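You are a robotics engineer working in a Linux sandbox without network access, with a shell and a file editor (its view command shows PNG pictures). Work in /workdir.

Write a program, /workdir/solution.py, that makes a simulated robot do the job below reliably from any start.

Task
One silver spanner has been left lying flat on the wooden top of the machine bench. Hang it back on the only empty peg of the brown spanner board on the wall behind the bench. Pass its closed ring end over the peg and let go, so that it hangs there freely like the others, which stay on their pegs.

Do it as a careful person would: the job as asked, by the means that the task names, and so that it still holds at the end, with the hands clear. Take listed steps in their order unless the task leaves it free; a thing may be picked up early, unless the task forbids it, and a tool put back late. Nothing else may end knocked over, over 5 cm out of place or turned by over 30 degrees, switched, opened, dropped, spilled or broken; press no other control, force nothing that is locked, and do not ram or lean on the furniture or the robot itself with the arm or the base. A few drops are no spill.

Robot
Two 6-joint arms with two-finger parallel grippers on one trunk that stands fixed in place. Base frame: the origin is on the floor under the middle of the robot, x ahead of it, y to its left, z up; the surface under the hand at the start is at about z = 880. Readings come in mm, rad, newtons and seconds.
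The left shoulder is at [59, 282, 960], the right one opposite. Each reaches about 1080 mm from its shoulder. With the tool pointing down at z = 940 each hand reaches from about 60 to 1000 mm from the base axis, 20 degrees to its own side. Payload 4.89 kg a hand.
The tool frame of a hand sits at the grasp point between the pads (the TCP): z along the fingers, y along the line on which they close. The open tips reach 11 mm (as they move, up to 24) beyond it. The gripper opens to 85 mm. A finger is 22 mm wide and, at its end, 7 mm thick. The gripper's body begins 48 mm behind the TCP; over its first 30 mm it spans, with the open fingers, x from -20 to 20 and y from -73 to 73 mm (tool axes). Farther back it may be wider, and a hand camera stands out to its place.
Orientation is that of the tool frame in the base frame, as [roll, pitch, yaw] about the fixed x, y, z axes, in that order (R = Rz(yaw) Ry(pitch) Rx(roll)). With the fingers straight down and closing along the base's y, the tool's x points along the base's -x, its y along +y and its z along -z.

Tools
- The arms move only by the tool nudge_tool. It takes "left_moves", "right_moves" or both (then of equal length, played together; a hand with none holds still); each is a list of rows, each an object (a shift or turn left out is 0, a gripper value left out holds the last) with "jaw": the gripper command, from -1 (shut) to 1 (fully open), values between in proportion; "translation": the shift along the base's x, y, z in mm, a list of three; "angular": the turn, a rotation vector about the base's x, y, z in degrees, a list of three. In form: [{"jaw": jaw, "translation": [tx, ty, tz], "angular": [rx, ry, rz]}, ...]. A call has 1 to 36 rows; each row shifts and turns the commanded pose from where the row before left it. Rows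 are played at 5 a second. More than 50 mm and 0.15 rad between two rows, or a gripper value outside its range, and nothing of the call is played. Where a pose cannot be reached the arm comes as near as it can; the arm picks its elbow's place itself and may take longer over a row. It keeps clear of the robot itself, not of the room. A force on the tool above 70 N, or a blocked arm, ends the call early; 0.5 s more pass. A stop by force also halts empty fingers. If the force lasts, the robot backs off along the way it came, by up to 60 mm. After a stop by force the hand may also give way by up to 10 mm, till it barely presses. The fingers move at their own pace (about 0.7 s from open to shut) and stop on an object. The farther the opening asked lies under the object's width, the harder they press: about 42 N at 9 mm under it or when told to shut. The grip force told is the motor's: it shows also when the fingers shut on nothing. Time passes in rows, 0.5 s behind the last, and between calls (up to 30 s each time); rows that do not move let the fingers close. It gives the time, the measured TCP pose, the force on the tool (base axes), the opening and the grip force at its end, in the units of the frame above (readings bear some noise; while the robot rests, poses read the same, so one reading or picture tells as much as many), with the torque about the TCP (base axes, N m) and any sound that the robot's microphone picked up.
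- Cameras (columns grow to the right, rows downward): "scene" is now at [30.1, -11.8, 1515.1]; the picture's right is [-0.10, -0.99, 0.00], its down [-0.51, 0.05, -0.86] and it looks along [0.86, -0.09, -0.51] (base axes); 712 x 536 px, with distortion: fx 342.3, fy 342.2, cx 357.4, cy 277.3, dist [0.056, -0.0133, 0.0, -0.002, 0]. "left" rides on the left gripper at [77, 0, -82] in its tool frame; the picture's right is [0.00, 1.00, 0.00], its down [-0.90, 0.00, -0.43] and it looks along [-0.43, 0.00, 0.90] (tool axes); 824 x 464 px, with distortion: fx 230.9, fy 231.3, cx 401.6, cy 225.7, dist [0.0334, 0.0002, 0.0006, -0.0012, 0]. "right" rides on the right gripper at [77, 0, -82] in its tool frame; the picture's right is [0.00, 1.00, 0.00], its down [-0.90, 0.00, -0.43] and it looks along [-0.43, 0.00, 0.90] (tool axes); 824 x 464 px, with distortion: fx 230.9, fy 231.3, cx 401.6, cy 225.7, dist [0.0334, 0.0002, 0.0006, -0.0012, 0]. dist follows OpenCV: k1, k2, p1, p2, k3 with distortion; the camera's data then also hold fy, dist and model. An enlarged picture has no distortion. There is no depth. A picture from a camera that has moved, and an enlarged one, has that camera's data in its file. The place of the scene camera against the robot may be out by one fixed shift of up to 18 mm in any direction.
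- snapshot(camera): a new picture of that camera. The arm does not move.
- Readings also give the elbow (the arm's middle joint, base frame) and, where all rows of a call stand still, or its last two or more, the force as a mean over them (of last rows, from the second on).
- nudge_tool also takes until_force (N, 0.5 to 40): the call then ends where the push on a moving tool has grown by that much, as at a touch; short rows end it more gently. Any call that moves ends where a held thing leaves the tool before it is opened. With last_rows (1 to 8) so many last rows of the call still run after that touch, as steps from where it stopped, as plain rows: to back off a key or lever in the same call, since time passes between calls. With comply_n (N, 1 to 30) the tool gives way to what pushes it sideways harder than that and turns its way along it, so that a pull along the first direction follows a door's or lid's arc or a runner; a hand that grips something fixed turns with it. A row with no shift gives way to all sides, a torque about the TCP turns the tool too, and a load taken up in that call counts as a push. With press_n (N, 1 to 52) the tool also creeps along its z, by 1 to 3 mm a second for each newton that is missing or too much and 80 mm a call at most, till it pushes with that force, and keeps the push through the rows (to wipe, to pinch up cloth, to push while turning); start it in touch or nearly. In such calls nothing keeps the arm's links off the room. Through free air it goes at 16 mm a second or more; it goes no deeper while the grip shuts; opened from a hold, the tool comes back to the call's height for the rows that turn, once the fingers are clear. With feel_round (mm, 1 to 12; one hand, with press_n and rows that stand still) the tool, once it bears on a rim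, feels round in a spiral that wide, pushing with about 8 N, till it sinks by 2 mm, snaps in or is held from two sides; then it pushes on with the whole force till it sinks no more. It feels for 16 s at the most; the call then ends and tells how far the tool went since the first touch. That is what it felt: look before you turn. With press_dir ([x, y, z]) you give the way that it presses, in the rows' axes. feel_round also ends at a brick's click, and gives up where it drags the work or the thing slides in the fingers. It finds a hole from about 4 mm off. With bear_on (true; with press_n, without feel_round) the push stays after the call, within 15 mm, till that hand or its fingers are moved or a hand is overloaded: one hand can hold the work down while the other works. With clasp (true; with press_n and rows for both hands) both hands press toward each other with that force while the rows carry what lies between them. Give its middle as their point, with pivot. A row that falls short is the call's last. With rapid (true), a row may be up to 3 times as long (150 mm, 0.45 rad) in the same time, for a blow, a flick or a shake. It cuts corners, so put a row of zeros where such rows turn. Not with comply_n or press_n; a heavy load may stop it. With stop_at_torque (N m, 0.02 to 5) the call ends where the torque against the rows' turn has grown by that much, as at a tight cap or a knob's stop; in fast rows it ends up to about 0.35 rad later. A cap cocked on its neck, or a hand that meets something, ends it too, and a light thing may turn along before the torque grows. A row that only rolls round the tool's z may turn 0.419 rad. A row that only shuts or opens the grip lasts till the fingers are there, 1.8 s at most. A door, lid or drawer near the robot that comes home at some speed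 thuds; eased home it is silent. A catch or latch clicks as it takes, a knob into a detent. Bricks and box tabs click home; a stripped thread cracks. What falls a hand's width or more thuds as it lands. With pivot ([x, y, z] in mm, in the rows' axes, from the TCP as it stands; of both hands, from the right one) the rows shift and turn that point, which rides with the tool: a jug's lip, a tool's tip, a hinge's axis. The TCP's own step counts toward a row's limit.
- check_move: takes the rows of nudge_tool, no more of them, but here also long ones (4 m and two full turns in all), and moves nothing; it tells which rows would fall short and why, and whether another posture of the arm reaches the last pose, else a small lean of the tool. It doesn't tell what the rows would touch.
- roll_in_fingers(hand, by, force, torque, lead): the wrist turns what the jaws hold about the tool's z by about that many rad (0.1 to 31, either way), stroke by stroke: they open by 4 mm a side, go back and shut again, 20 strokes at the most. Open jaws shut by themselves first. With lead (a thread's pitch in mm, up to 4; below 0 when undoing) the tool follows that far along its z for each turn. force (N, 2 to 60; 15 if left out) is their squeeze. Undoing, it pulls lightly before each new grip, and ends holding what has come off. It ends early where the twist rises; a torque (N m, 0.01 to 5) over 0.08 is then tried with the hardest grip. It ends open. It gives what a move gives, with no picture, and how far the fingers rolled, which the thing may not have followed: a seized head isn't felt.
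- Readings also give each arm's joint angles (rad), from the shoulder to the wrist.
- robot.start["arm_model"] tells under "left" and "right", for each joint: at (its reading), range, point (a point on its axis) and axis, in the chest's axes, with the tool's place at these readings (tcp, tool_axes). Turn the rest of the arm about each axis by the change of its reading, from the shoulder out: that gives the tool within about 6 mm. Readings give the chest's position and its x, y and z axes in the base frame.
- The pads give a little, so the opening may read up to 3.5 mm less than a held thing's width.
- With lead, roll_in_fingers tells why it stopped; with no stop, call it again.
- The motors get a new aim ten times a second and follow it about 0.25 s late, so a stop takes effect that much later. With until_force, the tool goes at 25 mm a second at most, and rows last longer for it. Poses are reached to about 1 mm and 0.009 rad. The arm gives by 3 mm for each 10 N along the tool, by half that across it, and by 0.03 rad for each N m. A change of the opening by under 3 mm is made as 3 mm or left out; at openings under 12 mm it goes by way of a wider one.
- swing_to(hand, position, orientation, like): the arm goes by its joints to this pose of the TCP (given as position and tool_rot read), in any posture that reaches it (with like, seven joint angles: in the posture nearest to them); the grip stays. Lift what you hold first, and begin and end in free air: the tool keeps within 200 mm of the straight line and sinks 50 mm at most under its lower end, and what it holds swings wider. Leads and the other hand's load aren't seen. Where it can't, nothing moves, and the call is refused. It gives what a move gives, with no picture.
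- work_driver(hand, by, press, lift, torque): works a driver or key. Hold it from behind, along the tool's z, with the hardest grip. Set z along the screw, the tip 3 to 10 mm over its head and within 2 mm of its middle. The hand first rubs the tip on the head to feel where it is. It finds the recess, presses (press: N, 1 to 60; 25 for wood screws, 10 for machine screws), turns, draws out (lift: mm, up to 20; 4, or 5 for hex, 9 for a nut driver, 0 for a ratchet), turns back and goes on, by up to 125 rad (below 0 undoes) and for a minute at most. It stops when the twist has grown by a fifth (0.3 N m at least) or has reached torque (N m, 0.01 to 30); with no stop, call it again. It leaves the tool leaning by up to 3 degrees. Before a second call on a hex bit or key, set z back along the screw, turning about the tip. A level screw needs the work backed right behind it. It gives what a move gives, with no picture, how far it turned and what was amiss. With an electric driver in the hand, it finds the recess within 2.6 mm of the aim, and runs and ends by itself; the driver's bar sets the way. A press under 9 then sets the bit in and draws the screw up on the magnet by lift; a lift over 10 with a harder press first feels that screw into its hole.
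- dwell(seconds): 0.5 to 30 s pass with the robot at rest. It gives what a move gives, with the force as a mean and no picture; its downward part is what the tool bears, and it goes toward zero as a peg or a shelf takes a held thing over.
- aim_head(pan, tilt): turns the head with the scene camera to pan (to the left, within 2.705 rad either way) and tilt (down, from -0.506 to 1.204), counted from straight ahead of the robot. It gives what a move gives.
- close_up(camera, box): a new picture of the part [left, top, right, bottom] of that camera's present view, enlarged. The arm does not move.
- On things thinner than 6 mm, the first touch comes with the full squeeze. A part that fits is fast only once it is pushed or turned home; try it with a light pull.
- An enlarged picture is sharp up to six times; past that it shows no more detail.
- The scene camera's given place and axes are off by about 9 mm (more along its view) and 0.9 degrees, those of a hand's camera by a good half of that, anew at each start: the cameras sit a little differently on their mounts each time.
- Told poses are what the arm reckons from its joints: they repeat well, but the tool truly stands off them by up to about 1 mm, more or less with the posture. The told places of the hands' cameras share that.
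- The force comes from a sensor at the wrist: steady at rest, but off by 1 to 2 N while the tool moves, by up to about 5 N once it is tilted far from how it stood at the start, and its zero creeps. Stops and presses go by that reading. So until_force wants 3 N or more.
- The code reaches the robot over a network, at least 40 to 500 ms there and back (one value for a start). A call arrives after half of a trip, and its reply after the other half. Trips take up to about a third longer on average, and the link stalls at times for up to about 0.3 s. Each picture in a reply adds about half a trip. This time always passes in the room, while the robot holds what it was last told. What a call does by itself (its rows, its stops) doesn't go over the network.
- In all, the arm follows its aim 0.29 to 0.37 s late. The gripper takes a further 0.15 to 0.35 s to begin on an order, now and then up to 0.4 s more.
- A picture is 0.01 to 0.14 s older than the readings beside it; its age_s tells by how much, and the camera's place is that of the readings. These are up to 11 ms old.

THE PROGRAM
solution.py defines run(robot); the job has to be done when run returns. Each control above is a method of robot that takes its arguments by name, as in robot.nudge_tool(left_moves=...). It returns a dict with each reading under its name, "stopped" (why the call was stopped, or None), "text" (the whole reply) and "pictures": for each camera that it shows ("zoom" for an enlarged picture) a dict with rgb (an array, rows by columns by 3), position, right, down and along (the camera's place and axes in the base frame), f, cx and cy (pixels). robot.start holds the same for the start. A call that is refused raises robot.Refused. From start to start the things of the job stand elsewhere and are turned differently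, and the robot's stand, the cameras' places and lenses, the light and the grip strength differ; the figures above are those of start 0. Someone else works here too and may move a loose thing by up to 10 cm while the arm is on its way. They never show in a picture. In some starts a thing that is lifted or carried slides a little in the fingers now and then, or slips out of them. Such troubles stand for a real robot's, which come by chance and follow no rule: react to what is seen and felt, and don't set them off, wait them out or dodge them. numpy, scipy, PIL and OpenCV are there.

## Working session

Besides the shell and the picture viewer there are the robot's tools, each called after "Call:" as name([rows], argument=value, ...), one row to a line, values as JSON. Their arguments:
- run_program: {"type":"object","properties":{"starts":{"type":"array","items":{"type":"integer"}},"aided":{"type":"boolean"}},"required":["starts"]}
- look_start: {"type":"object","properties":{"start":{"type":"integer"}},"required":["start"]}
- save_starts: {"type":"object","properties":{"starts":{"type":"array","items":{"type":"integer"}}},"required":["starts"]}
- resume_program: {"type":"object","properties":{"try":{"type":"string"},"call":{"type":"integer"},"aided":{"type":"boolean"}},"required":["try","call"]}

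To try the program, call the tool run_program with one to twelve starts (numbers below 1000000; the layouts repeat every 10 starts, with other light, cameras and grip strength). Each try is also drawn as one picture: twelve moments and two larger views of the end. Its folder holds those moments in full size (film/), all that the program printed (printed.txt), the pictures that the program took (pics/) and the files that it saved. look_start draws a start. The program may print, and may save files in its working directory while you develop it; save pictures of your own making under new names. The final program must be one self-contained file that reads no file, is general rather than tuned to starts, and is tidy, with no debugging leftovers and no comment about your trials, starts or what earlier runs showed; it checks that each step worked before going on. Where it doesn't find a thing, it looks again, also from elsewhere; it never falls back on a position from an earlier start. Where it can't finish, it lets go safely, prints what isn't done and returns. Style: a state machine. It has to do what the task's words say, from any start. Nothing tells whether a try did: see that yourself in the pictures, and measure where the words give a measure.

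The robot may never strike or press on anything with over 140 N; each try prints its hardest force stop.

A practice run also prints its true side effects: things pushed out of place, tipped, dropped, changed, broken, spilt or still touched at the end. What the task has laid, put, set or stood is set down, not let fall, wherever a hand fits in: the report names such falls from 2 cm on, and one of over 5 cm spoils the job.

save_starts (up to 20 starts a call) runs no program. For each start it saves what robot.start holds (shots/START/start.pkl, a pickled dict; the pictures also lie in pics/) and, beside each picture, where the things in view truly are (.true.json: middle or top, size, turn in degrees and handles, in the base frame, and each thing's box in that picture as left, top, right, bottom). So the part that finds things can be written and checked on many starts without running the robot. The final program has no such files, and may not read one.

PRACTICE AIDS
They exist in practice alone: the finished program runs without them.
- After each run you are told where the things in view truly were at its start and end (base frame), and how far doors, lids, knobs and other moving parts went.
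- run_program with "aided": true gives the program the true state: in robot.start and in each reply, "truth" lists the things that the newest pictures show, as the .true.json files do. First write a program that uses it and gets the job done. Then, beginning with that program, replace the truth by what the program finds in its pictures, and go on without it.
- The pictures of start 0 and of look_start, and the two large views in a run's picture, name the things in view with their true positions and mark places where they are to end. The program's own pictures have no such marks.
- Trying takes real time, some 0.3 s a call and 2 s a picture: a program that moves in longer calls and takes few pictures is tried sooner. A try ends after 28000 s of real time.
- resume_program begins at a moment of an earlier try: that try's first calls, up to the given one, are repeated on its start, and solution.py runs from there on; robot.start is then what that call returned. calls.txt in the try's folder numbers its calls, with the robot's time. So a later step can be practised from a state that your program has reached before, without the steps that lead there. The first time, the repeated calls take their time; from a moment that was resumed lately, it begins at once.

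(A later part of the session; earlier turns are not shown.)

```bash
cd /workdir && sed -n 470,930p main.py
```

```text
        response = ndimage.uniform_filter1d(view.edges(points, frame[:3, 0], 0.5)[0], 22, axis=0, mode="constant")
        score = response - np.maximum(np.roll(response, 29, axis=0), np.roll(response, -29, axis=0)).clip(0)
        found = (score > 0.25) & (score == ndimage.maximum_filter(score, 25))
        peaks += [(value, point, frame[:3, 0]) for value, point in zip(score[found], points[found])]
    bars = []
    for _, middle, direction in sorted(peaks, key=lambda peak: -peak[0]):
        if len(bars) < count and all(np.linalg.norm(middle - ends.mean(axis=0)) > 35 for ends in bars):
            bars.append(middle + np.outer((-55, 55), direction))
    return bars


def lift_bar(ends, view, others):
    """Where along its lines of sight a bar may be: on the level, or where the other views have an edge too."""
    heights = grid(*[np.arange(-2.5, 170, 2.5)] * 2)
    rays = view.origin - ends
    bars = ends + heights[..., None] * rays / rays[:, 2:]
    points = np.linspace(bars[:, 0], bars[:, 1], 16, axis=1)
    tangents = unit(bars[:, 1:] - bars[:, :1])
    score = np.mean([other.edges(points, tangents, 1)[0].mean(axis=1) for other in others], axis=0)
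    score -= 0.0003 * heights.min(axis=1)
    lifted = [ends]
    while len(lifted) < 4 and score.max() > 0.2:
        lifted.append(bars[np.argmax(score)])
        score[abs(heights - heights[np.argmax(score)]).max(axis=1) < 10] = 0
    return lifted


def detect_spanner(views, spot):
    """Search views of a spot for the spanner, however it lies; returns its pose or None."""
    slide, turn, roll = grid(np.arange(-39, 40, 3), (0, 180), np.arange(0, 180, 30)).T
    about_bar = pose(np.outer(slide, (1, 0, 0)), np.outer(turn, UP)) @ pose(turn=np.outer(roll, (1, 0, 0)))
    about_bar = np.concatenate([shifted(about_bar, (0, aside, 0)) for aside in (-5, 0, 5)]) @ pose(-SPANNER_MIDDLE)
    guesses = []
    for view in views:
        for ends in find_bars(view, spot):
            for a, b in lift_bar(ends, view, [other for other in views if other is not view]):
                bar = pose_from_axes((a + b) / 2, b - a, np.cross(b - a, np.cross(b - a, UP)))
                guesses.append(SPANNER.best(views, bar @ about_bar, 1.5))
    guesses.sort(key=lambda guess: -SPANNER.score(views, guess, 1.5))
    fits = [SPANNER.fit(views, guess, (3, 3, 3, 12, 2.5, 1.5), SPANNER_MIDDLE) for guess in guesses[:6]]
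    fits = [fit for fit in fits if is_spanner(SPANNER.clarity(views, fit))
            and place(fit, SPANNER_AXIS)[:, 2].min() > BENCH_TOP - 10]
    return max(fits, key=lambda fit: SPANNER.clarity(views, fit)["ring"], default=None)


def at_rest(views, spanner):
    """The spanner with its frame's z axis downward; fitted anew as exactly level if it lies about flat on the bench."""
    spanner = spanner if spanner[2, 2] < 0 else spanner @ HALF_ROLL
    if abs(place(spanner, SPANNER_AXIS)[:, 2] - BENCH_TOP - HALF_THICK).max() > 8 or abs(spanner[2, 1]) > 0.4:
        return spanner
    middle = np.append(place(spanner, SPANNER_MIDDLE)[:2], BENCH_TOP + HALF_THICK)
    level = pose_from_axes(middle, spanner[:3, 0], -UP) @ pose(-SPANNER_MIDDLE)
    return SPANNER.fit(views, level, (2, 2, 0, 0, 0, 1), SPANNER_MIDDLE)


class Clutter:
    """The loose things round the spanner: the space that looks pale, not like wood or paint, in every view."""

    CELL, REACH, HEIGHT = 2.0, 170, 110

    def __init__(self, views, spanner, wood_warmth):
        spot = np.append(place(spanner, SPANNER_MIDDLE)[:2], BENCH_TOP)
        self.corner = spot + (-self.REACH, -self.REACH, self.CELL)
        across, up = np.arange(0, 2 * self.REACH, self.CELL), np.arange(0, self.HEIGHT, self.CELL)
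        cells = self.corner + np.stack(np.meshgrid(across, across, up, indexing="ij"), axis=-1)
        filled, witnessed = np.ones(cells.shape[:3], bool), np.zeros(cells.shape[:3], bool)
        for view in views:
            pale = ndimage.binary_opening(view.warmth(1.2) < wood_warmth - 0.42, iterations=2)
            pale, seen = view.sample(fill_small_holes(pale, 45 / view.pixel_size(spot)).astype(np.float32), cells)
            filled &= (pale > 0.5) | ~seen
            witnessed |= seen
        from_above = place(np.linalg.inv(pose_from_axes(spanner[:3, 3], spanner[:3, 0], UP)), cells[:, :, 0])
        shadow = np.array([(-150, 0, -9, 9), (-16, 16, -16, 16), (-183, -146, -15, 15)])
        filled[:, :, 0] &= witnessed[:, :, 0] & (box_distance(from_above[..., :2], shadow) > 0)
        filled = np.logical_and.accumulate(filled, axis=2)      # things stand on the bench
        filled[0, 0, 0] = True
        self.field = ndimage.distance_transform_edt(~filled, sampling=self.CELL) - self.CELL / 2

    def distance(self, points):
        index = np.moveaxis((points - self.corner) / self.CELL, -1, 0)
        index[2] = np.maximum(index[2], 0)
        return ndimage.map_coordinates(self.field, index, order=1, cval=np.inf)


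def fill_small_holes(mask, width):
    holes, _ = ndimage.label(ndimage.binary_fill_holes(mask) & ~mask)
    return mask | ((holes > 0) & (np.bincount(holes.ravel())[holes] < width ** 2))


# ------------------------------------------------------------------ the arm

def hand_spheres(opening):
    """Spheres (x, y, z, radius) in the tool frame that cover the hand."""
    half = opening / 2
    finger = [(x, half + y, z, 1) for x in (-10, 0, 10) for y in (1, 6.5) for z in (FINGERTIP - 1, 15, -12)]
    finger += [(x, half + 13, z, 1) for x in (-7, 7) for z in (14, 4, -6, -16)]
    finger += [(x, half + 7.5, z, 7) for x in (-13, 13) for z in (-22, -35, -48)]
    finger += [(x, y, z, 7.5) for x in (-7, 7) for y, z in np.linspace((half + 27, -28), (62, -75), 6)]
    body = [(0, 0, -68, 22), (0, 0, -100, 42), (0, 0, -130, 41), (0, 0, -160, 41),
            (80, 0, -102, 22), (52, 0, -118, 12), (-42, 0, -97, 21), (-42, 0, -117, 21)]
    finger = np.array(finger, float)
    return np.vstack([finger, finger * (1, -1, 1, 1), body])


def spanner_spheres(held):
    """Spheres in the tool frame that cover a held spanner."""
    return np.column_stack([place(held, SPANNER_AXIS), np.full(len(SPANNER_AXIS), 15)])


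class Kinematics:
    """One arm's forward and inverse kinematics, for many rows of joint angles at once."""

    JOINTS = [0, 1, 3, 4, 5, 6]                     # the readings hold one joint that never moves

    def __init__(self, start, side):
        model = start["arm_model"][side]
        chest = np.eye(4)
        chest[:3] = np.column_stack([*start["chest axes"], start["chest position"]])
        self.rest = np.array(model["at"])[self.JOINTS]
        self.points = place(chest, np.array(model["point"])[self.JOINTS])
        self.axes = unit(np.array(model["axis"])[self.JOINTS] @ chest[:3, :3].T)
        self.rest_tool = chest @ pose_from_axes(model["tcp"], model["tool_axes"][0], model["tool_axes"][2])
        self.limits = np.array(model["range"])[self.JOINTS] + (0.025, -0.025)
        self.limits[2, 0] = 0.2                     # keep off the stretched elbow
        self.limits[4] = np.sort(np.sign(self.rest[4]) * np.array([0.35, np.pi - 0.35]))    # and the flat wrist
        self.link_spheres = self.cover_links()

    def cover_links(self):
        """For each link between shoulder and flange, spheres that cover it in the rest posture."""
        _, shoulder, elbow, wrist1, wrist2, flange = self.points
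        inward = unit(wrist2 - wrist1)
        inner_elbow = elbow + inward * ((shoulder - elbow) @ inward)
        back = -self.rest_tool[:3, 2]
        wrist3 = flange + back * ((wrist2 - flange) @ back)

        def chain(a, b, radius, count):
            return np.column_stack([np.linspace(a, b, count), np.full(count, radius)])

        return {1: np.vstack([chain((shoulder + inner_elbow) / 2, inner_elbow, 62, 4),
                              chain(inner_elbow + 20 * inward, elbow, 66, 4)]),
                2: np.vstack([chain(elbow, wrist1, 50, 9), chain(wrist1 - 25 * inward, wrist1 + 40 * inward, 46, 3)]),
                3: chain(wrist2 - 25 * unit(wrist3 - wrist2), wrist3, 45, 5),
                4: chain(wrist3 + 25 * back, flange - 20 * back, 42, 7)}

    def links(self, joints):
        """How each link is moved from its rest posture."""
        moved, out = np.eye(4), []
        for i, (point, axis) in enumerate(zip(self.points, self.axes)):
            moved = moved @ pose(point, np.degrees(joints[..., i, None] - self.rest[i]) * axis) @ pose(-point)
            out.append(moved)
        return out

    def tool(self, joints):
        return self.links(joints)[-1] @ self.rest_tool

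    def spheres(self, joints, on_tool):
        """Centres and radii of the spheres of the links and of those on the tool, and each one's link."""
        links = self.links(joints)
        groups = [(links[i], spheres, i) for i, spheres in self.link_spheres.items()]
        groups.append((links[-1] @ self.rest_tool, on_tool, 5))
        return (np.concatenate([place(frame, spheres[:, :3]) for frame, spheres, _ in groups], axis=-2),
                np.concatenate([spheres[:, 3] for _, spheres, _ in groups]),
                np.concatenate([np.full(len(spheres), i) for _, spheres, i in groups]))

    def solve(self, tools):
        """Joint angles for tool poses, with elbow and wrist as in the rest posture, and which are in reach."""
        joints = np.tile(self.rest, (len(tools), 1))
        for _ in range(60):
            links = self.links(joints)
            now = links[-1] @ self.rest_tool
            miss = np.hstack([tools[:, :3, 3] - now[:, :3, 3], 250 * (tools[:, :3, 2] - now[:, :3, 2])])
            columns = []
            for link, point, axis in zip(links[:5], self.points, self.axes):
                axis = link[:, :3, :3] @ axis
                columns.append(np.hstack([np.cross(axis, now[:, :3, 3] - place(link, point)),
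                                          250 * np.cross(axis, now[:, :3, 2])]))
            rows = np.stack(columns, axis=1)
            step = np.linalg.solve(rows @ rows.swapaxes(1, 2) + 100 * np.eye(5), rows @ miss[..., None])[..., 0]
            step *= 0.2 / np.maximum(abs(step).max(axis=1, keepdims=True), 0.2)
            joints[:, :5] = np.clip(joints[:, :5] + step, *self.limits[:5].T)
        roll = (difference(now, tools)[1] * (links[-1][:, :3, :3] @ self.axes[5])).sum(axis=1)
        joints[:, 5] = (joints[:, 5] + roll + np.pi) % (2 * np.pi) - np.pi
        rolls_there = (joints[:, 5] > self.limits[5, 0]) & (joints[:, 5] < self.limits[5, 1])
        return joints, (np.linalg.norm(miss, axis=1) < 0.5) & rolls_there


class Arm:
    """One arm with its hand and camera: looks, and moves that keep clear of the workplace."""

    def __init__(self, robot, side, bench):
        self.robot, self.side, self.bench = robot, side, bench
        self.kinematics = Kinematics(robot.start, side)
        self.read(robot.start)
        self.told_camera = np.linalg.inv(self.tool) @ View(robot.start["pictures"][side]).pose
        self.mount = np.eye(4)
        self.held = None                            # the spanner's pose in the tool frame, while gripped
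        self.margin = 50.0                          # room to keep in passing; less once the bench is measured
        now, other = robot.dwell(seconds=0.5), "left" if side == "right" else "right"
        self.read(now)
        self.other_arm = Kinematics(robot.start, other).spheres(
            np.array(now[f"{other}_joint angles"])[Kinematics.JOINTS], np.array([(0, 0, 0, 60), (0, 0, -90, 100)]))[:2]

    def read(self, reply):
        self.tool = pose(reply[f"{self.side}_position"],
                         Rotation.from_euler("xyz", reply[f"{self.side}_tool_rot"]).as_rotvec(degrees=True))
        self.joints = np.array(reply[f"{self.side}_joint angles"])[Kinematics.JOINTS]
        self.opening = reply[f"{self.side}_grip_width"]

    # --- the camera

    @property
    def camera(self):
        """The camera's pose in the tool frame."""
        return self.told_camera @ self.mount

    @property
    def finger_line(self):
        """The slope, in the camera's axes, below which the fingers hide the scene."""
        _, down, along = place(np.linalg.inv(self.camera), (14, 0, FINGERTIP))
        return down / along

    def close_up(self, points):
        """An enlarged view that takes in these points."""
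        whole = View(self.robot.start["pictures"][self.side])
        whole.pose = self.tool @ self.camera
        picture = self.robot.close_up(camera=self.side, box=whole.box_round(points))["pictures"]["zoom"]
        return View(picture, self.mount, self.finger_line)

    def calibrate(self):
        """Learn how the camera sits on its mount from where it sees the open fingers; tells whether it could."""
        self.set_opening(FULL_OPENING)
        view = self.close_up(place(self.tool, grid((-25, 25), (-64, 64), (-26, 15))))
        view.finger_line = np.inf
        steps = np.arange(-18, 18.1, 1.5)
        tool = OPEN_PADS.best([view], view.pose @ np.linalg.inv(self.camera) @ pose(grid(steps, steps, steps)), 0.7)
        tool = OPEN_PADS.fit([view], tool, (1, 1, 1, 0.4, 0.4, 0.4), (5, 0, -8))
        if OPEN_PADS.score([view], tool) < 0.5:
            return False
        self.mount = np.linalg.inv(tool @ self.told_camera) @ view.pose
        return True

    # --- room to move

    def clearance(self, joints, crowded=True, opening=None):
        """The least room between the arm and everything else, with the hand as it is or empty at an opening.

        If the crowded places do not count, the hand alone may enter them.
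        """
        on_tool = hand_spheres(self.opening if opening is None else opening)
        if self.held is not None and opening is None:
            on_tool = np.vstack([on_tool, spanner_spheres(self.held)])
        centres, radii, link = self.kinematics.spheres(joints, on_tool)
        on_bench = place(np.linalg.inv(self.bench), centres)
        room, kept_out = machine_distance(on_bench), crowded | (link < 5)
        room[..., kept_out] = np.minimum(room[..., kept_out], box_distance(on_bench[..., kept_out, :], CROWDED_BOXES))
        room[..., link > 1] = np.minimum(room, box_distance(centres, ROBOT_BOXES))[..., link > 1]
        least = (room - radii).min(axis=-1)
        bulky = (link > 2) & (radii > 10)
        others = [self.other_arm, (centres[..., link == 1, :], radii[link == 1])]
        for other_centres, other_radii in others:
            gaps = np.linalg.norm(centres[..., bulky, None, :] - other_centres[..., None, :, :], axis=-1)
            least = np.minimum(least, (gaps - radii[bulky, None] - other_radii).min(axis=(-1, -2)))
        return least

    def passable(self, a, b, ends, end_room):
        """Whether the straight joint paths from rows a to rows b keep their margin, less near tight ends."""
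        a, b = np.broadcast_arrays(np.atleast_2d(a), np.atleast_2d(b))
        path = np.linspace(a, b, int(abs(b - a)[:, :5].max() / 0.04) + 12, axis=1)
        from_ends = np.linalg.norm(self.kinematics.tool(path)[..., None, :3, 3] - ends, axis=-1)
        wanted = np.minimum(self.margin, (end_room - 3 + 0.12 * from_ends).min(axis=-1))
        return (self.clearance(path) >= wanted).all(axis=1)

    def route(self, start, goal):
        """Joint waypoints that lead from the start to the goal."""
        both = np.array([start, goal])
        ends = (self.kinematics.tool(both)[:, :3, 3], self.clearance(both))
        if self.passable(start, goal, *ends)[0]:
            return [goal]
        random = np.random.default_rng(0)
        for scatter in (0.1, 0.2, 0.35, 0.5, 0.7):
            vias = start + random.random((300, 1)) * (goal - start) + random.normal(0, scatter, (300, 6))
            vias = np.clip(vias, *self.kinematics.limits.T)
            vias = vias[self.clearance(vias) >= self.margin]
            tool_way = np.linalg.norm(self.kinematics.tool(vias)[:, None, :3, 3] - ends[0], axis=-1)
            vias = vias[np.argsort((np.linalg.norm(vias[:, None] - both, axis=-1) + tool_way / 150).sum(axis=1))][:40]
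            if len(vias):
                first, last = self.passable(start, vias, *ends), self.passable(vias, goal, *ends)
                if (first & last).any():
                    return [vias[first & last][0], goal]
                for a, b in itertools.product(vias[first][:4], vias[last][:4]):
                    if self.passable(a, b, *ends)[0]:
                        return [a, b, goal]
        raise Setback("there is no clear way for the arm")

    # --- moves

    def play(self, rows, **stops):
        """Play rows and let the arm settle; tells whether a touch ended them early."""
        opening = self.opening
        reply = self.robot.nudge_tool(**{f"{self.side}_moves": rows + [{}, {}]}, **stops)
        self.read(reply)
        if self.held is not None and (self.opening < NOTHING_HELD or abs(self.opening - opening) > 2.5):
            raise Setback("the spanner has slipped in the fingers")
        if reply["stopped"] and not stops:
            raise Setback(f"the arm was stopped: {reply['stopped']}")
        return bool(reply["stopped"])

    def follow(self, path, step, **stops):
        """Follow a dense path of poses, at most a step a row, easing in and out."""
        shift, turn = difference(path[:-1], path[1:])
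        effort = np.maximum(np.linalg.norm(shift, axis=1) / step, np.linalg.norm(turn, axis=1) / 0.11)
        done = np.r_[0, np.cumsum(effort)]
        count = int(done[-1]) + 3
        pace = np.minimum(np.minimum(np.arange(count) + 1, count - np.arange(count)), 3)
        marks = np.searchsorted(done, done[-1] * np.cumsum(pace) / pace.sum()).clip(0, len(path) - 1)
        marks[-1] = len(path) - 1
        for chunk in np.array_split(marks, (count + 33) // 34):
            poses = np.concatenate([[self.tool], path[chunk]])
            rows = [{"translation": shift.tolist(), "angular": np.degrees(turn).tolist()}
                    for shift, turn in zip(*difference(poses[:-1], poses[1:]))]
            if self.play(rows, **stops):
                return True
        return False

    def straight(self, goal, step=20.0, **stops):
        """Move the tool in a straight line; tells whether a touch ended the move early."""
        shift, turn = difference(self.tool, goal)
        share = np.linspace(0, 1, 400)[:, None]
        path = pose(turn=share * np.degrees(turn)) @ self.tool
        path[:, :3, 3] = self.tool[:3, 3] + share * shift
        return self.follow(path, step, **stops)

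    def settle_at(self, goal, **stops):
        """Move to a nearby pose as exactly as the arm can."""
        for _ in range(3):
            shift, turn = difference(self.tool, goal)
            if np.linalg.norm(shift) < 0.6 and np.linalg.norm(turn) < 0.007:
                return
            if self.straight(goal, 8.0, **stops):
                raise Setback("the hand met something")
        if np.linalg.norm(difference(self.tool, goal)[0]) > 3:
            raise Setback("the hand does not get where it should")

    def travel(self, goal, rise=0.0):
        """Go to these joint angles on a clear route, which may begin with a straight rise."""
        lead_in = shifted(self.tool, np.outer(np.arange(0, rise, 0.5), UP))
        start = self.kinematics.solve(lead_in[-1:])[0][0] if rise else self.joints
        for waypoint in self.route(start, goal):
            leg = self.kinematics.tool(np.linspace(start, waypoint, 600))
            self.follow(np.concatenate([lead_in, leg]), np.repeat([16.0, 32.0], [len(lead_in), len(leg) - 1]))
            if abs(self.joints - waypoint).max() > 0.15:
                raise Setback("the arm did not reach its waypoint")
            start, lead_in = self.joints, lead_in[:0]

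    def travel_to_any(self, tools, room=None, rise=0.0):
        """Go to the nearest of these tool poses that is in reach and clear; tells whether there is one."""
        joints, in_reach = self.kinematics.solve(tools)
        joints = joints[in_reach & (self.clearance(joints) >= (self.margin if room is None else room))]
        if len(joints):
            self.travel(joints[np.argmin(np.linalg.norm((joints - self.joints) * (2, 2, 2, 1, 1, 1), axis=1))], rise)
        return len(joints) > 0

    def look(self, eye, target, tops=None):
        """Bring the camera to the eye, with the target above the fingers; tells whether it could.

        The tops are the directions that may be up in the picture; any will do if none are given.
        """
        if tops is None:
            around = pose_from_axes(eye, (0.3, 0.9, 0.3), target - eye)
            tops = (around @ pose(turn=np.outer(np.arange(0, 360, 20), UP)))[:, :3, 0]
        gazes = np.array([pose_from_axes(eye, top, target - eye) for top in tops])
        return self.travel_to_any(gazes @ pose(turn=(0, 8, 0)) @ pose(-self.camera[:3, 3]))

    def withdraw(self, direction):
        """Move straight in a direction until the hand is out of the crowded places."""
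        goals = shifted(self.tool, np.outer(np.arange(0, 160, 10), direction))
        joints, in_reach = self.kinematics.solve(goals)
        room = np.where(np.logical_and.accumulate(in_reach), self.clearance(joints), -np.inf)
        steps = np.argmax(np.minimum(room, 20))
        if steps and self.straight(goals[steps], 6.0, until_force=15):
            raise Setback("the hand met something on its way out")

    # --- the fingers

    def set_opening(self, opening, rows=1):
        """Move the fingers to an opening, spread over so many rows."""
        self.held = None
        widths = np.linspace(self.opening, opening, rows + 1)[1:]
        self.play([{"jaw": float(np.clip(2 * width / FULL_OPENING - 1, -1, 1))} for width in widths] + [{}, {}])


# ------------------------------------------------------------------ planning

Grasp = collections.namedtuple("Grasp", "held opening")
Drag = collections.namedtuple("Drag", "tool shift")


def plan_hanging(arm, peg_tip, held):
    """The tool pose that has the ring of a spanner held this way well on the peg, or None."""
    tilts = grid((0, -6, 6, -10, 10, -14, 14), (0, -5, 5), (0, -4, 4, -8, 8, -12, 12, -16, 16))
    ring = place(np.linalg.inv(arm.bench), peg_tip) - HANG_DEPTH * PEG_AXIS
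    tools = arm.bench @ pose(ring, tilts * UP) @ pose(turn=tilts * (1, 1, 0)) @ UPRIGHT @ np.linalg.inv(held)
    joints, in_reach = arm.kinematics.solve(shifted(tools, 3 * UP))
    usable = in_reach & (arm.clearance(joints, crowded=False, opening=2 * SHANK_HALF_WIDTH) > 8)
    cost = abs(tilts) @ (1, 2, 1) + 80 * np.maximum(0.38 - joints[:, 2], 0) + 2 * abs(joints[:, 5] - arm.joints[5])
    return tools[np.argmin(np.where(usable, cost, np.inf))] if usable.any() else None


def ring_in_sight(arm, held):
    """Whether the hand's camera sees most of the ring of a spanner held this way."""
    _, down, along = place(np.linalg.inv(arm.camera) @ held, [(6, 0, 0), (-6, 0, 0)]).T
    return held[0, 0] > 0 and down[0] / along[0] > -0.92 and down[1] / along[1] < arm.finger_line


def room_for_hand(arm, tools, opening, clutter):
    """For each tool pose, the least room between the hand and the things on the bench."""
    spheres = hand_spheres(opening)
    centres = place(tools, spheres[:, :3])
    machines = machine_distance(place(np.linalg.inv(arm.bench), centres))
    room = (np.minimum(machines, clutter.distance(centres)) - spheres[:, 3]).min(axis=1)
    return np.where((centres[..., 2] - spheres[:, 3]).min(axis=1) > BENCH_TOP - 1.5, room, -np.inf)


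def can_come_down(arm, tool, opening):
    """Whether the arm can lower its hand straight down to this pose."""
    joints, in_reach = arm.kinematics.solve(shifted(tool, np.outer(np.linspace(5, HOVER, 8), UP)))
    return (in_reach.all() and abs(np.diff(joints, axis=0)).max() < 0.5
            and arm.clearance(joints[-1], opening=opening) > 4
            and arm.clearance(joints, crowded=False, opening=opening).min() > 0.7)


def failed_before(tools, failures):
    """For each tool pose, how many earlier failures were at about that pose."""
    gaps = [difference(failure, tools) for failure in failures]
    return sum((np.linalg.norm(shift, axis=1) < 18) & (np.linalg.norm(turn, axis=1) < 0.25) for shift, turn in gaps)


def plan_grasp(arm, spanner, clutter, peg_tip, failures):
    """The grasp across the shank, with room for the fingers, that best suits the hanging; or None."""
    along, flip, tilt, lean = grid(np.arange(28, 136, 4), (0, 180), (0, -10, 10, -20, 20, -35, 35), (0, -5, 5)).T
    zero = np.zeros_like(along)
    turns = pose(turn=np.outer(flip, UP)) @ pose(turn=np.column_stack([lean, tilt, zero]))
    rough = spanner @ pose(np.column_stack([-along, zero, zero])) @ turns @ pose(-FINGERTIP * UP)
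    in_reach = arm.kinematics.solve(rough)[1]
    dislike = 0.025 * abs(along - 96) + 0.12 * abs(tilt) + 0.3 * abs(lean) + 5 * failed_before(rough, failures)
    support = 5 * UP * (place(spanner, SPANNER_AXIS)[:, 2].min() > BENCH_TOP + 20)     # it lies on a machine
    options = []
    for gaps in itertools.product((2.2, 3.2, 4.5, 6), repeat=2):
        opening = 2 * SHANK_HALF_WIDTH + sum(gaps)
        raised = 11 * abs(np.sin(np.radians(tilt))) + (opening / 2 + 7) * abs(np.sin(np.radians(lean)))
        tips = np.column_stack([-along, zero + (gaps[1] - gaps[0]) / 2, HALF_THICK - raised])
        tools = pose(tips) @ turns @ pose(-FINGERTIP * UP)
        room = np.minimum(room_for_hand(arm, shifted(spanner @ tools, support), opening, clutter), min(gaps))
        worth = 4 * np.log(np.maximum(room, 0.1)) + 0.05 * sum(gaps) - dislike
        options += [(worth[i], i, tools[i], opening) for i in np.flatnonzero(in_reach & (room > 0.8))]

    best, best_worth, judged = None, -np.inf, set()
    for worth, i, tool, opening in sorted(options, key=lambda option: -option[0]):
        if worth <= best_worth:
            break
        if i in judged:
```

```bash
cd /workdir && sed -n 930,1370p main.py
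```

```text
        if i in judged:
            continue
        judged.add(i)
        if can_come_down(arm, spanner @ tool, opening):
            held = np.linalg.inv(tool)
            hangs = ring_in_sight(arm, held) and plan_hanging(arm, peg_tip, held) is not None
            worth -= 4 * (not hangs)
            if worth > best_worth:
                best, best_worth = Grasp(held, opening), worth
    return best


def plan_drag(arm, spanner, clutter, failures):
    """Where the shut fingertips can bear on the shank and draw it into the open, flat; or None."""
    axis = place(spanner, SPANNER_AXIS)
    shifts = pose(turn=np.outer(np.arange(0, 360, 30), UP))[:, :3, 0] * DRAG_LENGTH
    ends = np.maximum(axis, (-np.inf, -np.inf, BENCH_TOP + 8)) + shifts[:, None]
    on_bench = place(np.linalg.inv(arm.bench), ends)
    open_room = np.minimum.reduce([machine_distance(on_bench), clutter.distance(ends), on_bench[..., 0] - BENCH_FRONT])
    sideways = np.linalg.norm(np.cross(shifts, spanner[:3, 0]), axis=1)
    gain = np.minimum(open_room, 80).mean(axis=1) + np.minimum(open_room.min(axis=1), 20) + 0.4 * sideways

    along, spin, lean, tilt = grid(np.arange(30, 140, 18), np.arange(0, 360, 30), (0, -20, 20, -40, 40), (0, -25, 25)).T
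    turns = pose_from_axes(np.zeros(3), spanner[:3, 0], -UP) @ pose(turn=np.outer(spin, UP))
    turns = turns @ pose(turn=np.column_stack([lean, tilt, 0 * spin]))
    lowest = np.column_stack([-10.5 * np.sign(tilt), 7 * np.sign(lean), 0 * spin + FINGERTIP])
    top = np.hypot(SHANK_HALF_WIDTH * spanner[2, 1], 2.5 * spanner[2, 2])
    tools = pose(place(spanner, np.outer(-along, (1, 0, 0))) + top * UP) @ turns @ pose(-lowest)
    dislike = (0.15 * abs(along - 83) + 0.4 * abs(lean) + 0.5 * abs(tilt) + 25 * failed_before(tools, failures)
               + 0.1 * tools[:, 2, 3])
    in_reach, options = arm.kinematics.solve(tools)[1], []
    for shift, worth in zip(shifts, gain):
        room = np.min([room_for_hand(arm, shifted(tools, share * shift), 0, clutter) for share in (0, 0.5, 1)], axis=0)
        options += [(worth - dislike[i] + 3 * min(room[i], 5), Drag(tools[i], shift))
                    for i in np.flatnonzero(in_reach & (room > 1.5))]
    for _, drag in sorted(options, key=lambda option: -option[0])[:150]:
        if can_come_down(arm, drag.tool, 0) and can_come_down(arm, shifted(drag.tool, drag.shift), 0):
            return drag
    return None


# ------------------------------------------------------------------ the job

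class Job:
    """The state machine: each state does one step, checks it, and returns the state that follows."""

    MOST_VISITS = 40

    def __init__(self, robot):
        self.robot = robot
        self.arm = None
        self.sides = []                             # the arms that have not been tried yet
        self.bench = None
        self.wood_warmth = None
        self.peg = None                             # index of the empty peg
        self.peg_tip = None
        self.last_seen = None                       # where the spanner was last known to be
        self.spots = []                             # the places that this round of the search has yet to look at
        self.search_rounds = 0
        self.spanner = None                         # pose of the lying spanner
        self.plan = None                            # the grasp or drag that is under way
        self.failures = []                          # tool poses at which a grasp or drag did not work out
        self.hanging = None                         # tool pose with the ring on the peg
        self.way_out = UP                           # the direction in which the hand gets clear
        self.resume = self.survey                   # where to go on after a setback with an empty hand
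        self.hung = False

    def run(self):
        state, visits = self.survey, collections.Counter()
        while state is not None:
            visits[state] += 1
            if visits[state] > self.MOST_VISITS:
                state = self.finish
            try:
                state = state()
            except (Setback, self.robot.Refused) as trouble:
                print(f"{state.__name__}: {trouble}")
                state = None if state == self.finish else self.recover
        print("Done: the spanner hangs on its peg." if self.hung else "Not done: the spanner is not on its peg.")

    def on_bench(self, *point):
        return place(self.bench, point)

    @property
    def peg_axis(self):
        return self.bench[:3, :3] @ PEG_AXIS

    # --- getting to know the place

    def head_views(self):
        """Views of the head's camera all round; then again, with the hands drawn out of its sight."""
        yield View(self.robot.start["pictures"]["scene"])
        for hands_aside in (False, True):
            if hands_aside:
                self.robot.nudge_tool(left_moves=[{"translation": [-12, 7, 0]}] * 10,
                                      right_moves=[{"translation": [-12, -7, 0]}] * 10)
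            for pan in (0.0, -0.6, 0.6, -1.1, 1.1):
                self.robot.aim_head(pan=pan, tilt=0.2)
                yield View(self.robot.snapshot(camera="scene")["pictures"]["scene"])

    def survey(self):
        """Find the board with the head's camera."""
        for view in self.head_views():
            rough = find_board(view)
            if rough is not None:
                box = view.box_round(place(rough, board_outline(90, 5)))
                enlarged = View(self.robot.close_up(camera="scene", box=box)["pictures"]["zoom"])
                self.bench = fit_board(enlarged, rough, (12, 12, 12, 0.7, 0.7, 2), (8, 3, 1.2))[0]
                self.sides = ["right", "left"] if self.on_bench(*SEARCH_SPOTS[1])[1] < 0 else ["left", "right"]
                return self.choose_arm
        print("survey: the spanner board is nowhere to be seen")
        return self.finish

    def choose_arm(self):
        """Take the next arm that has not been tried."""
        if not self.sides:
            print("choose_arm: neither arm reaches the peg")
            return self.finish
        if self.arm is not None:
            self.arm.travel(self.arm.kinematics.rest)
        self.arm = Arm(self.robot, self.sides.pop(0), self.bench)
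        return self.calibrate

    def calibrate(self):
        """Learn how the hand's camera sits; against another background if the fingers do not show well."""
        self.resume = self.calibrate
        if self.arm.calibrate():
            return self.read_board
        for spot in place(self.bench, SEARCH_SPOTS[:3]):
            if self.arm.look(spot + 420 * UP, spot) and self.arm.calibrate():
                return self.read_board
        raise Setback("the hand's camera does not show the fingers")

    def board_views(self):
        """Views of the whole board by the hand's camera, from one place after another."""
        middle = self.on_bench(0, 0, 1400)
        for x, y, z in ((-480, -290, 1400), (-430, -330, 1440), (-560, -250, 1470), (-480, 200, 1450)):
            if self.arm.look(self.on_bench(x, y, z), middle, [UP, -UP]):
                yield self.arm.close_up(place(self.bench, board_outline(55, 5).reshape(-1, 3)))

    def read_board(self):
        """Measure where the board is, and see which of its pegs is empty."""
        self.resume = self.read_board
        for view in self.board_views():
            bench, contrast = fit_board(view, self.bench, (20, 20, 5, 0.2, 0.2, 2), (20, 8, 3, 1.2))
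            evidence = hung_evidence(view, bench)
            if np.sort(contrast)[1] > 0.5 and (evidence < HUNG).sum() == 1:
                break
        else:
            raise Setback("no single empty peg is to be seen")
        self.bench = self.arm.bench = bench
        self.arm.margin = 25.0
        self.peg = int(np.nanargmin(evidence))
        self.peg_tip = place(bench, PEG_ROOTS[self.peg] + PEG_LENGTH * PEG_AXIS)
        warmth, seen = view.sample(view.warmth(), place(bench, board_outline(-15, 30)))
        self.wood_warmth = np.median(warmth[seen])
        if plan_hanging(self.arm, self.peg_tip, pose((95, 0, FINGERTIP - HALF_THICK))) is None:
            return self.choose_arm
        return self.start_search

    # --- finding the spanner

    def in_sight(self, eye, target):
        """Whether no machine stands between an eye and a point on or near the bench."""
        return machine_distance(place(np.linalg.inv(self.bench), np.linspace(eye, target, 40)[:-6])).min() > 0

    def views_round(self, middle, reach, bearings, stances):
        """Enlarged views of what lies within reach of a point, one from each bearing.

        Each is taken from the first stance (aside, height) that can be had, if need be farther from the wall.
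        """
        region, views = middle + grid((-reach, reach), (-reach, reach), (0,)), []
        for outward in (self.bench @ pose(turn=np.outer(bearings, UP)))[:, :3, 0]:
            eyes = [middle + aside * outward + height * UP - back * self.bench[:3, 0]
                    for back in (0, 110, 220) for aside, height in stances]
            if any(self.in_sight(eye, middle) and self.arm.look(eye, middle) for eye in eyes):
                views.append(self.arm.close_up(region))
        return views

    def start_search(self):
        """List the places to look at, beginning where the spanner was last."""
        self.resume = self.start_search
        self.spots = list(place(self.bench, SEARCH_SPOTS))
        if self.last_seen is not None:
            x, y, _ = place(np.linalg.inv(self.bench), self.last_seen)
            self.spots.append(self.on_bench(min(x, -120), y, BENCH_TOP))
            self.spots.sort(key=lambda spot: np.linalg.norm((spot - self.last_seen)[:2]))
        self.arm.set_opening(FULL_OPENING)
        return self.search

    def search(self):
        """Look at one place after another till the spanner shows; each round from other sides."""
        self.resume = self.search
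        while self.spots:
            spot = self.spots.pop(0)
            bearings = np.array([60, 180, 300]) + 40 * self.search_rounds
            views = self.views_round(spot, 190, bearings, ((110, 370), (60, 400), (110, 480), (20, 440), (-200, 400)))
            self.spanner = detect_spanner(views, spot) if len(views) > 1 else None
            if self.spanner is not None:
                return self.inspect
        self.search_rounds += 1
        print("search: the spanner is not to be seen")
        return self.start_search if self.search_rounds < 3 else self.finish

    def inspect(self):
        """View the spanner and what stands round it from several sides, and choose how to take it."""
        middle = place(self.spanner, SPANNER_MIDDLE)
        views = self.views_round(middle, 115, (180, 270, 0, 90), ((140, 240), (140, 290), (80, 280), (120, 360), (50, 400)))
        views += self.views_round(middle, 115, (0,), ((0, 240), (0, 290), (0, 340)))
        if len(views) < 2:
            raise Setback("the camera cannot get round the spanner")
        rolls = self.spanner @ pose(turn=np.outer(np.arange(0, 180, 10), (1, 0, 0)))
        spanner = SPANNER.fit(views, SPANNER.best(views, rolls, 1.5), (3, 3, 3, 6, 2, 1.5), SPANNER_MIDDLE)
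        if not is_spanner(SPANNER.clarity(views, spanner)):
            raise Setback("a closer look shows no spanner there")
        self.spanner, self.last_seen, self.resume = at_rest(views, spanner), middle, self.start_search

        nearby = FIXTURES.fit(views, self.bench, (4, 4, 0, 0, 0, 0), np.zeros(3))
        self.arm.bench = nearby if max(FIXTURES.clarity(views, nearby).values()) > 0.25 else self.bench
        clutter = Clutter(views, self.spanner, self.wood_warmth)
        if abs(self.spanner[2, 1]) < np.sin(np.radians(20)):
            self.plan = plan_grasp(self.arm, self.spanner, clutter, self.peg_tip, self.failures)
            if self.plan is not None:
                return self.reach_down
        self.plan = plan_drag(self.arm, self.spanner, clutter, self.failures)
        if self.plan is None:
            raise Setback("there is no room for the fingers at the spanner")
        return self.drag

    # --- picking it up

    def hover(self, tool, opening):
        """Bring the hand over a pose at the spanner, which counts as a failure unless it ends in a hold."""
        self.way_out = UP
        self.failures.append(tool)
        self.arm.set_opening(opening)
        if not self.arm.travel_to_any(shifted(tool, HOVER * UP)[None], room=2):
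            raise Setback("the hand cannot get over the spanner")

    def lower(self, tool, height, step):
        """Go straight to a height over a tool pose, without touching anything."""
        if self.arm.straight(shifted(tool, height * UP), step, until_force=5):
            raise Setback("the hand met something on its way down")

    def look_again(self):
        """See that the spanner still lies where it did, and correct its place by what the hand's camera shows."""
        view = self.arm.close_up(place(self.spanner, grid((25, -180), (-25, 25), (0,))))
        spanner = SPANNER.fit([view], self.spanner, (1.5, 1.5, 0, 0, 0, 1), SPANNER_MIDDLE)
        parts = SPANNER.clarity([view], spanner)
        moved = np.linalg.norm(place(spanner, SPANNER_AXIS) - place(self.spanner, SPANNER_AXIS), axis=1).max()
        if min(parts["shank"], max(parts["ring"], parts["jaw"])) < 0.15 or moved > 5:
            raise Setback("the spanner is no longer where it was seen")
        self.spanner = spanner

    def reach_down(self):
        """Lower the fingers on either side of the shank till they touch what it lies on."""
        arm, grasp = self.arm, np.linalg.inv(self.plan.held)
        self.hover(self.spanner @ grasp, self.plan.opening)
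        self.look_again()
        self.lower(self.spanner @ grasp, 45.0, 5.0)
        self.look_again()
        tool = self.spanner @ grasp
        arm.settle_at(shifted(tool, 40 * UP), until_force=6)
        self.lower(tool, 8.0, 3.0)
        arm.straight(shifted(tool, -6 * UP), 1.0, until_force=4)
        if arm.tool[2, 3] > tool[2, 3] + 2.5:
            raise Setback("the fingers came down on something")
        return self.take

    def take(self):
        """Shut the fingers on the shank."""
        arm = self.arm
        arm.set_opening(0)
        if abs(arm.opening - 2 * SHANK_HALF_WIDTH) > 3.5:
            arm.set_opening(self.plan.opening)
            raise Setback("the fingers did not close on the shank")
        self.failures.pop()
        arm.held = np.linalg.inv(arm.tool) @ self.spanner
        arm.held[1, 3] = 0
        return self.lift

    def lift(self):
        """Raise the spanner and turn it upright low over the bench; then it cannot slide off the fingertips."""
        arm = self.arm
        arm.bench = self.bench
        turns = grid((-13, 13), (0,), (0, -15, -30))
        upright = self.bench @ pose(TURNING_SPOTS[:, None], turns * UP) @ pose(turn=turns * (1, 0, 0)) @ UPRIGHT
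        layers = [shifted(upright.reshape(-1, 4, 4), height * UP) for height in (345, 375, 410)]
        if not (self.can_hang() and any(arm.travel_to_any(layer, rise=HOVER) for layer in layers)):
            arm.straight(shifted(arm.tool, HOVER * UP), 16.0)
        return self.carry

    def drag(self):
        """Draw a spanner that is on edge or hemmed in a little way, so that it comes to lie flat and free."""
        arm, (tool, shift) = self.arm, self.plan
        self.hover(tool, 0)
        self.lower(tool, 8.0, 4.0)
        if not arm.straight(shifted(tool, -6 * UP), 1.0, until_force=3):
            raise Setback("the fingers did not meet the spanner")
        arm.play([{"translation": (shift / 16).tolist()}] * 16, press_n=5, press_dir=[0, 0, -1])
        arm.withdraw(UP)
        return self.start_search

    def lay_down(self):
        """Set the spanner down in an open place, to take it up again in a better grip.

        If it is askew in the fingers, the bench turns it level as the hand comes down.
        """
        arm = self.arm
        self.way_out, self.resume = UP, self.start_search
        level = pose_from_axes((arm.held[0, 3], 0, FINGERTIP - HALF_THICK), arm.held[:3, 0], UP)
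        for spot, way in itertools.product(place(self.bench, OPEN_SPOTS), (1, -1)):
            lying = pose_from_axes(spot + HALF_THICK * UP, way * self.bench[:3, 1], -UP) @ pose(-SPANNER_MIDDLE)
            tool = lying @ np.linalg.inv(level)
            if can_come_down(arm, tool, 24) and arm.travel_to_any(shifted(tool, np.outer((1, 2), HOVER * UP)), room=2):
                if not arm.straight(shifted(tool, 12 * UP), 5.0, until_force=15):
                    arm.straight(shifted(tool, -2 * UP), 1.0, until_force=10)
                self.last_seen = spot
                arm.set_opening(24, rows=3)
                arm.withdraw(UP)
                return self.start_search
        raise Setback("there is no free place to set the spanner down")

    # --- hanging it up

    def measure_held(self):
        """See how the spanner sits in the fingers; returns how far its ring has moved in them (inf if unseen)."""
        arm = self.arm
        along, tilt = grid(np.arange(20, 145, 1.5), np.arange(-40, 41, 2.5)).T
        between_pads = arm.held[:3, 3] - arm.held[:3, 0] * arm.held[0, 3] / arm.held[0, 0]
        ways = pose(between_pads[2] * UP, np.outer(tilt, (0, 1, 0))) @ pose(np.outer(along, (1, 0, 0)))
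        round_ring = place(arm.held, grid((28, -50), (-28, 28), (0,)))
        for region, within in ((round_ring, 12), (ways[:, :3, 3], np.inf)):
            view = arm.close_up(place(arm.tool, region))
            tool = view.pose @ np.linalg.inv(arm.camera)
            spanner = SPANNER.fit([view], SPANNER.best([view], tool @ ways, 0.8), (1.5, 1, 1.5, 1, 1, 0.7), np.zeros(3))
            held = np.linalg.inv(tool) @ spanner
            moved = np.linalg.norm(held[:3, 3] - arm.held[:3, 3])
            if SPANNER.clarity([view], spanner)["ring"] > 0.35 and moved < within:
                arm.held = held
                return moved
        return np.inf

    def can_hang(self):
        """Plan the hanging for the spanner as it sits in the fingers; tells whether there is a way."""
        arm = self.arm
        self.hanging = plan_hanging(arm, self.peg_tip, arm.held) if ring_in_sight(arm, arm.held) else None
        return self.hanging is not None

    def before_peg(self, distance):
        """The tool pose with the ring on the peg's line, this far short of its tip."""
        ring = place(self.hanging, self.arm.held[:3, 3])
        return shifted(self.hanging, self.peg_tip + distance * self.peg_axis - ring)

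    def carry(self):
        """Bring the spanner before the empty peg, and see whether it still sits in the fingers as it did."""
        self.resume = self.start_search
        if not (self.can_hang() and self.arm.travel_to_any(self.before_peg(60)[None], room=12)):
            return self.lay_down
        self.way_out = self.peg_axis
        moved = self.measure_held()
        if np.isinf(moved):
            print("carry: the ring is not to be seen in the hand")
            return self.lay_down
        return self.aim if moved < 3 else self.carry

    def aim(self):
        """Fix the peg's tip by looking past the ring on either side."""
        arm, across, origins, directions = self.arm, self.bench[:3, 1], [], []
        for side in (-1, 1):
            tool = self.before_peg(55)
            eye, ring = place(tool, arm.camera[:3, 3]), place(tool, arm.held[:3, 3])
            beyond = eye + unit(ring - eye) * np.linalg.norm(self.peg_tip - eye)
            arm.straight(shifted(tool, across * ((self.peg_tip - beyond) @ across + 34 * side)))
            view = arm.close_up(self.peg_tip + grid(*[(-25, 25)] * 3))
            origins.append(view.origin)
            directions.append(find_peg_tip(view, self.peg_tip, 10))
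        tip, miss = meet(origins, directions)
        if miss > 1.5 or np.linalg.norm(tip - self.peg_tip) > 18:
            raise Setback("the two views of the peg do not agree")
        self.peg_tip = tip
        arm.straight(self.before_peg(30))
        return self.thread

    def thread(self):
        """Pass the ring over the peg and lower it until the peg bears it."""
        arm = self.arm
        arm.settle_at(self.before_peg(13), until_force=5)
        if self.measure_held() > 3:
            raise Setback("the spanner has moved in the fingers")
        arm.settle_at(self.before_peg(13), until_force=5)
        self.resume = self.verify
        if arm.straight(self.before_peg(-HANG_DEPTH), 2.0, until_force=4):
            raise Setback("the ring met the peg")
        if not arm.straight(shifted(arm.tool, -11 * UP), 0.6, until_force=3):
            raise Setback("the peg does not bear the ring")
        return self.release

    def release(self):
        """Let go slowly, so that the spanner comes to hang without swinging, and draw back."""
        self.last_seen = self.peg_tip
        self.arm.set_opening(58, rows=11)
        self.arm.withdraw(self.peg_axis)
        return self.verify

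    def verify(self):
        """See that a spanner now hangs on the peg that was empty."""
        for view in itertools.islice(self.board_views(), 2):
            if hung_evidence(view, self.bench)[self.peg] > 2 * HUNG:
                self.hung = True
                return self.finish
        print("verify: the peg is still empty")
        return self.start_search

    # --- setbacks, and the end

    def recover(self):
        """Draw the hand out of tight places, and go on by what it holds."""
        arm = self.arm
        if arm is None:
            return self.resume
        arm.read(self.robot.dwell(seconds=1))
        if arm.held is not None and arm.opening < NOTHING_HELD:
            self.last_seen, arm.held = place(arm.tool @ arm.held, SPANNER_MIDDLE), None
        arm.withdraw(self.way_out)
        return self.resume if arm.held is None else self.carry

    def finish(self):
        """Set down what the hand may still hold, and bring the arm back to rest."""
        if self.arm is not None:
            self.recover()
            if self.arm.held is not None:
                self.lay_down()
            self.arm.travel(self.arm.kinematics.rest)
        return None


def run(robot):
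    Job(robot).run()
```

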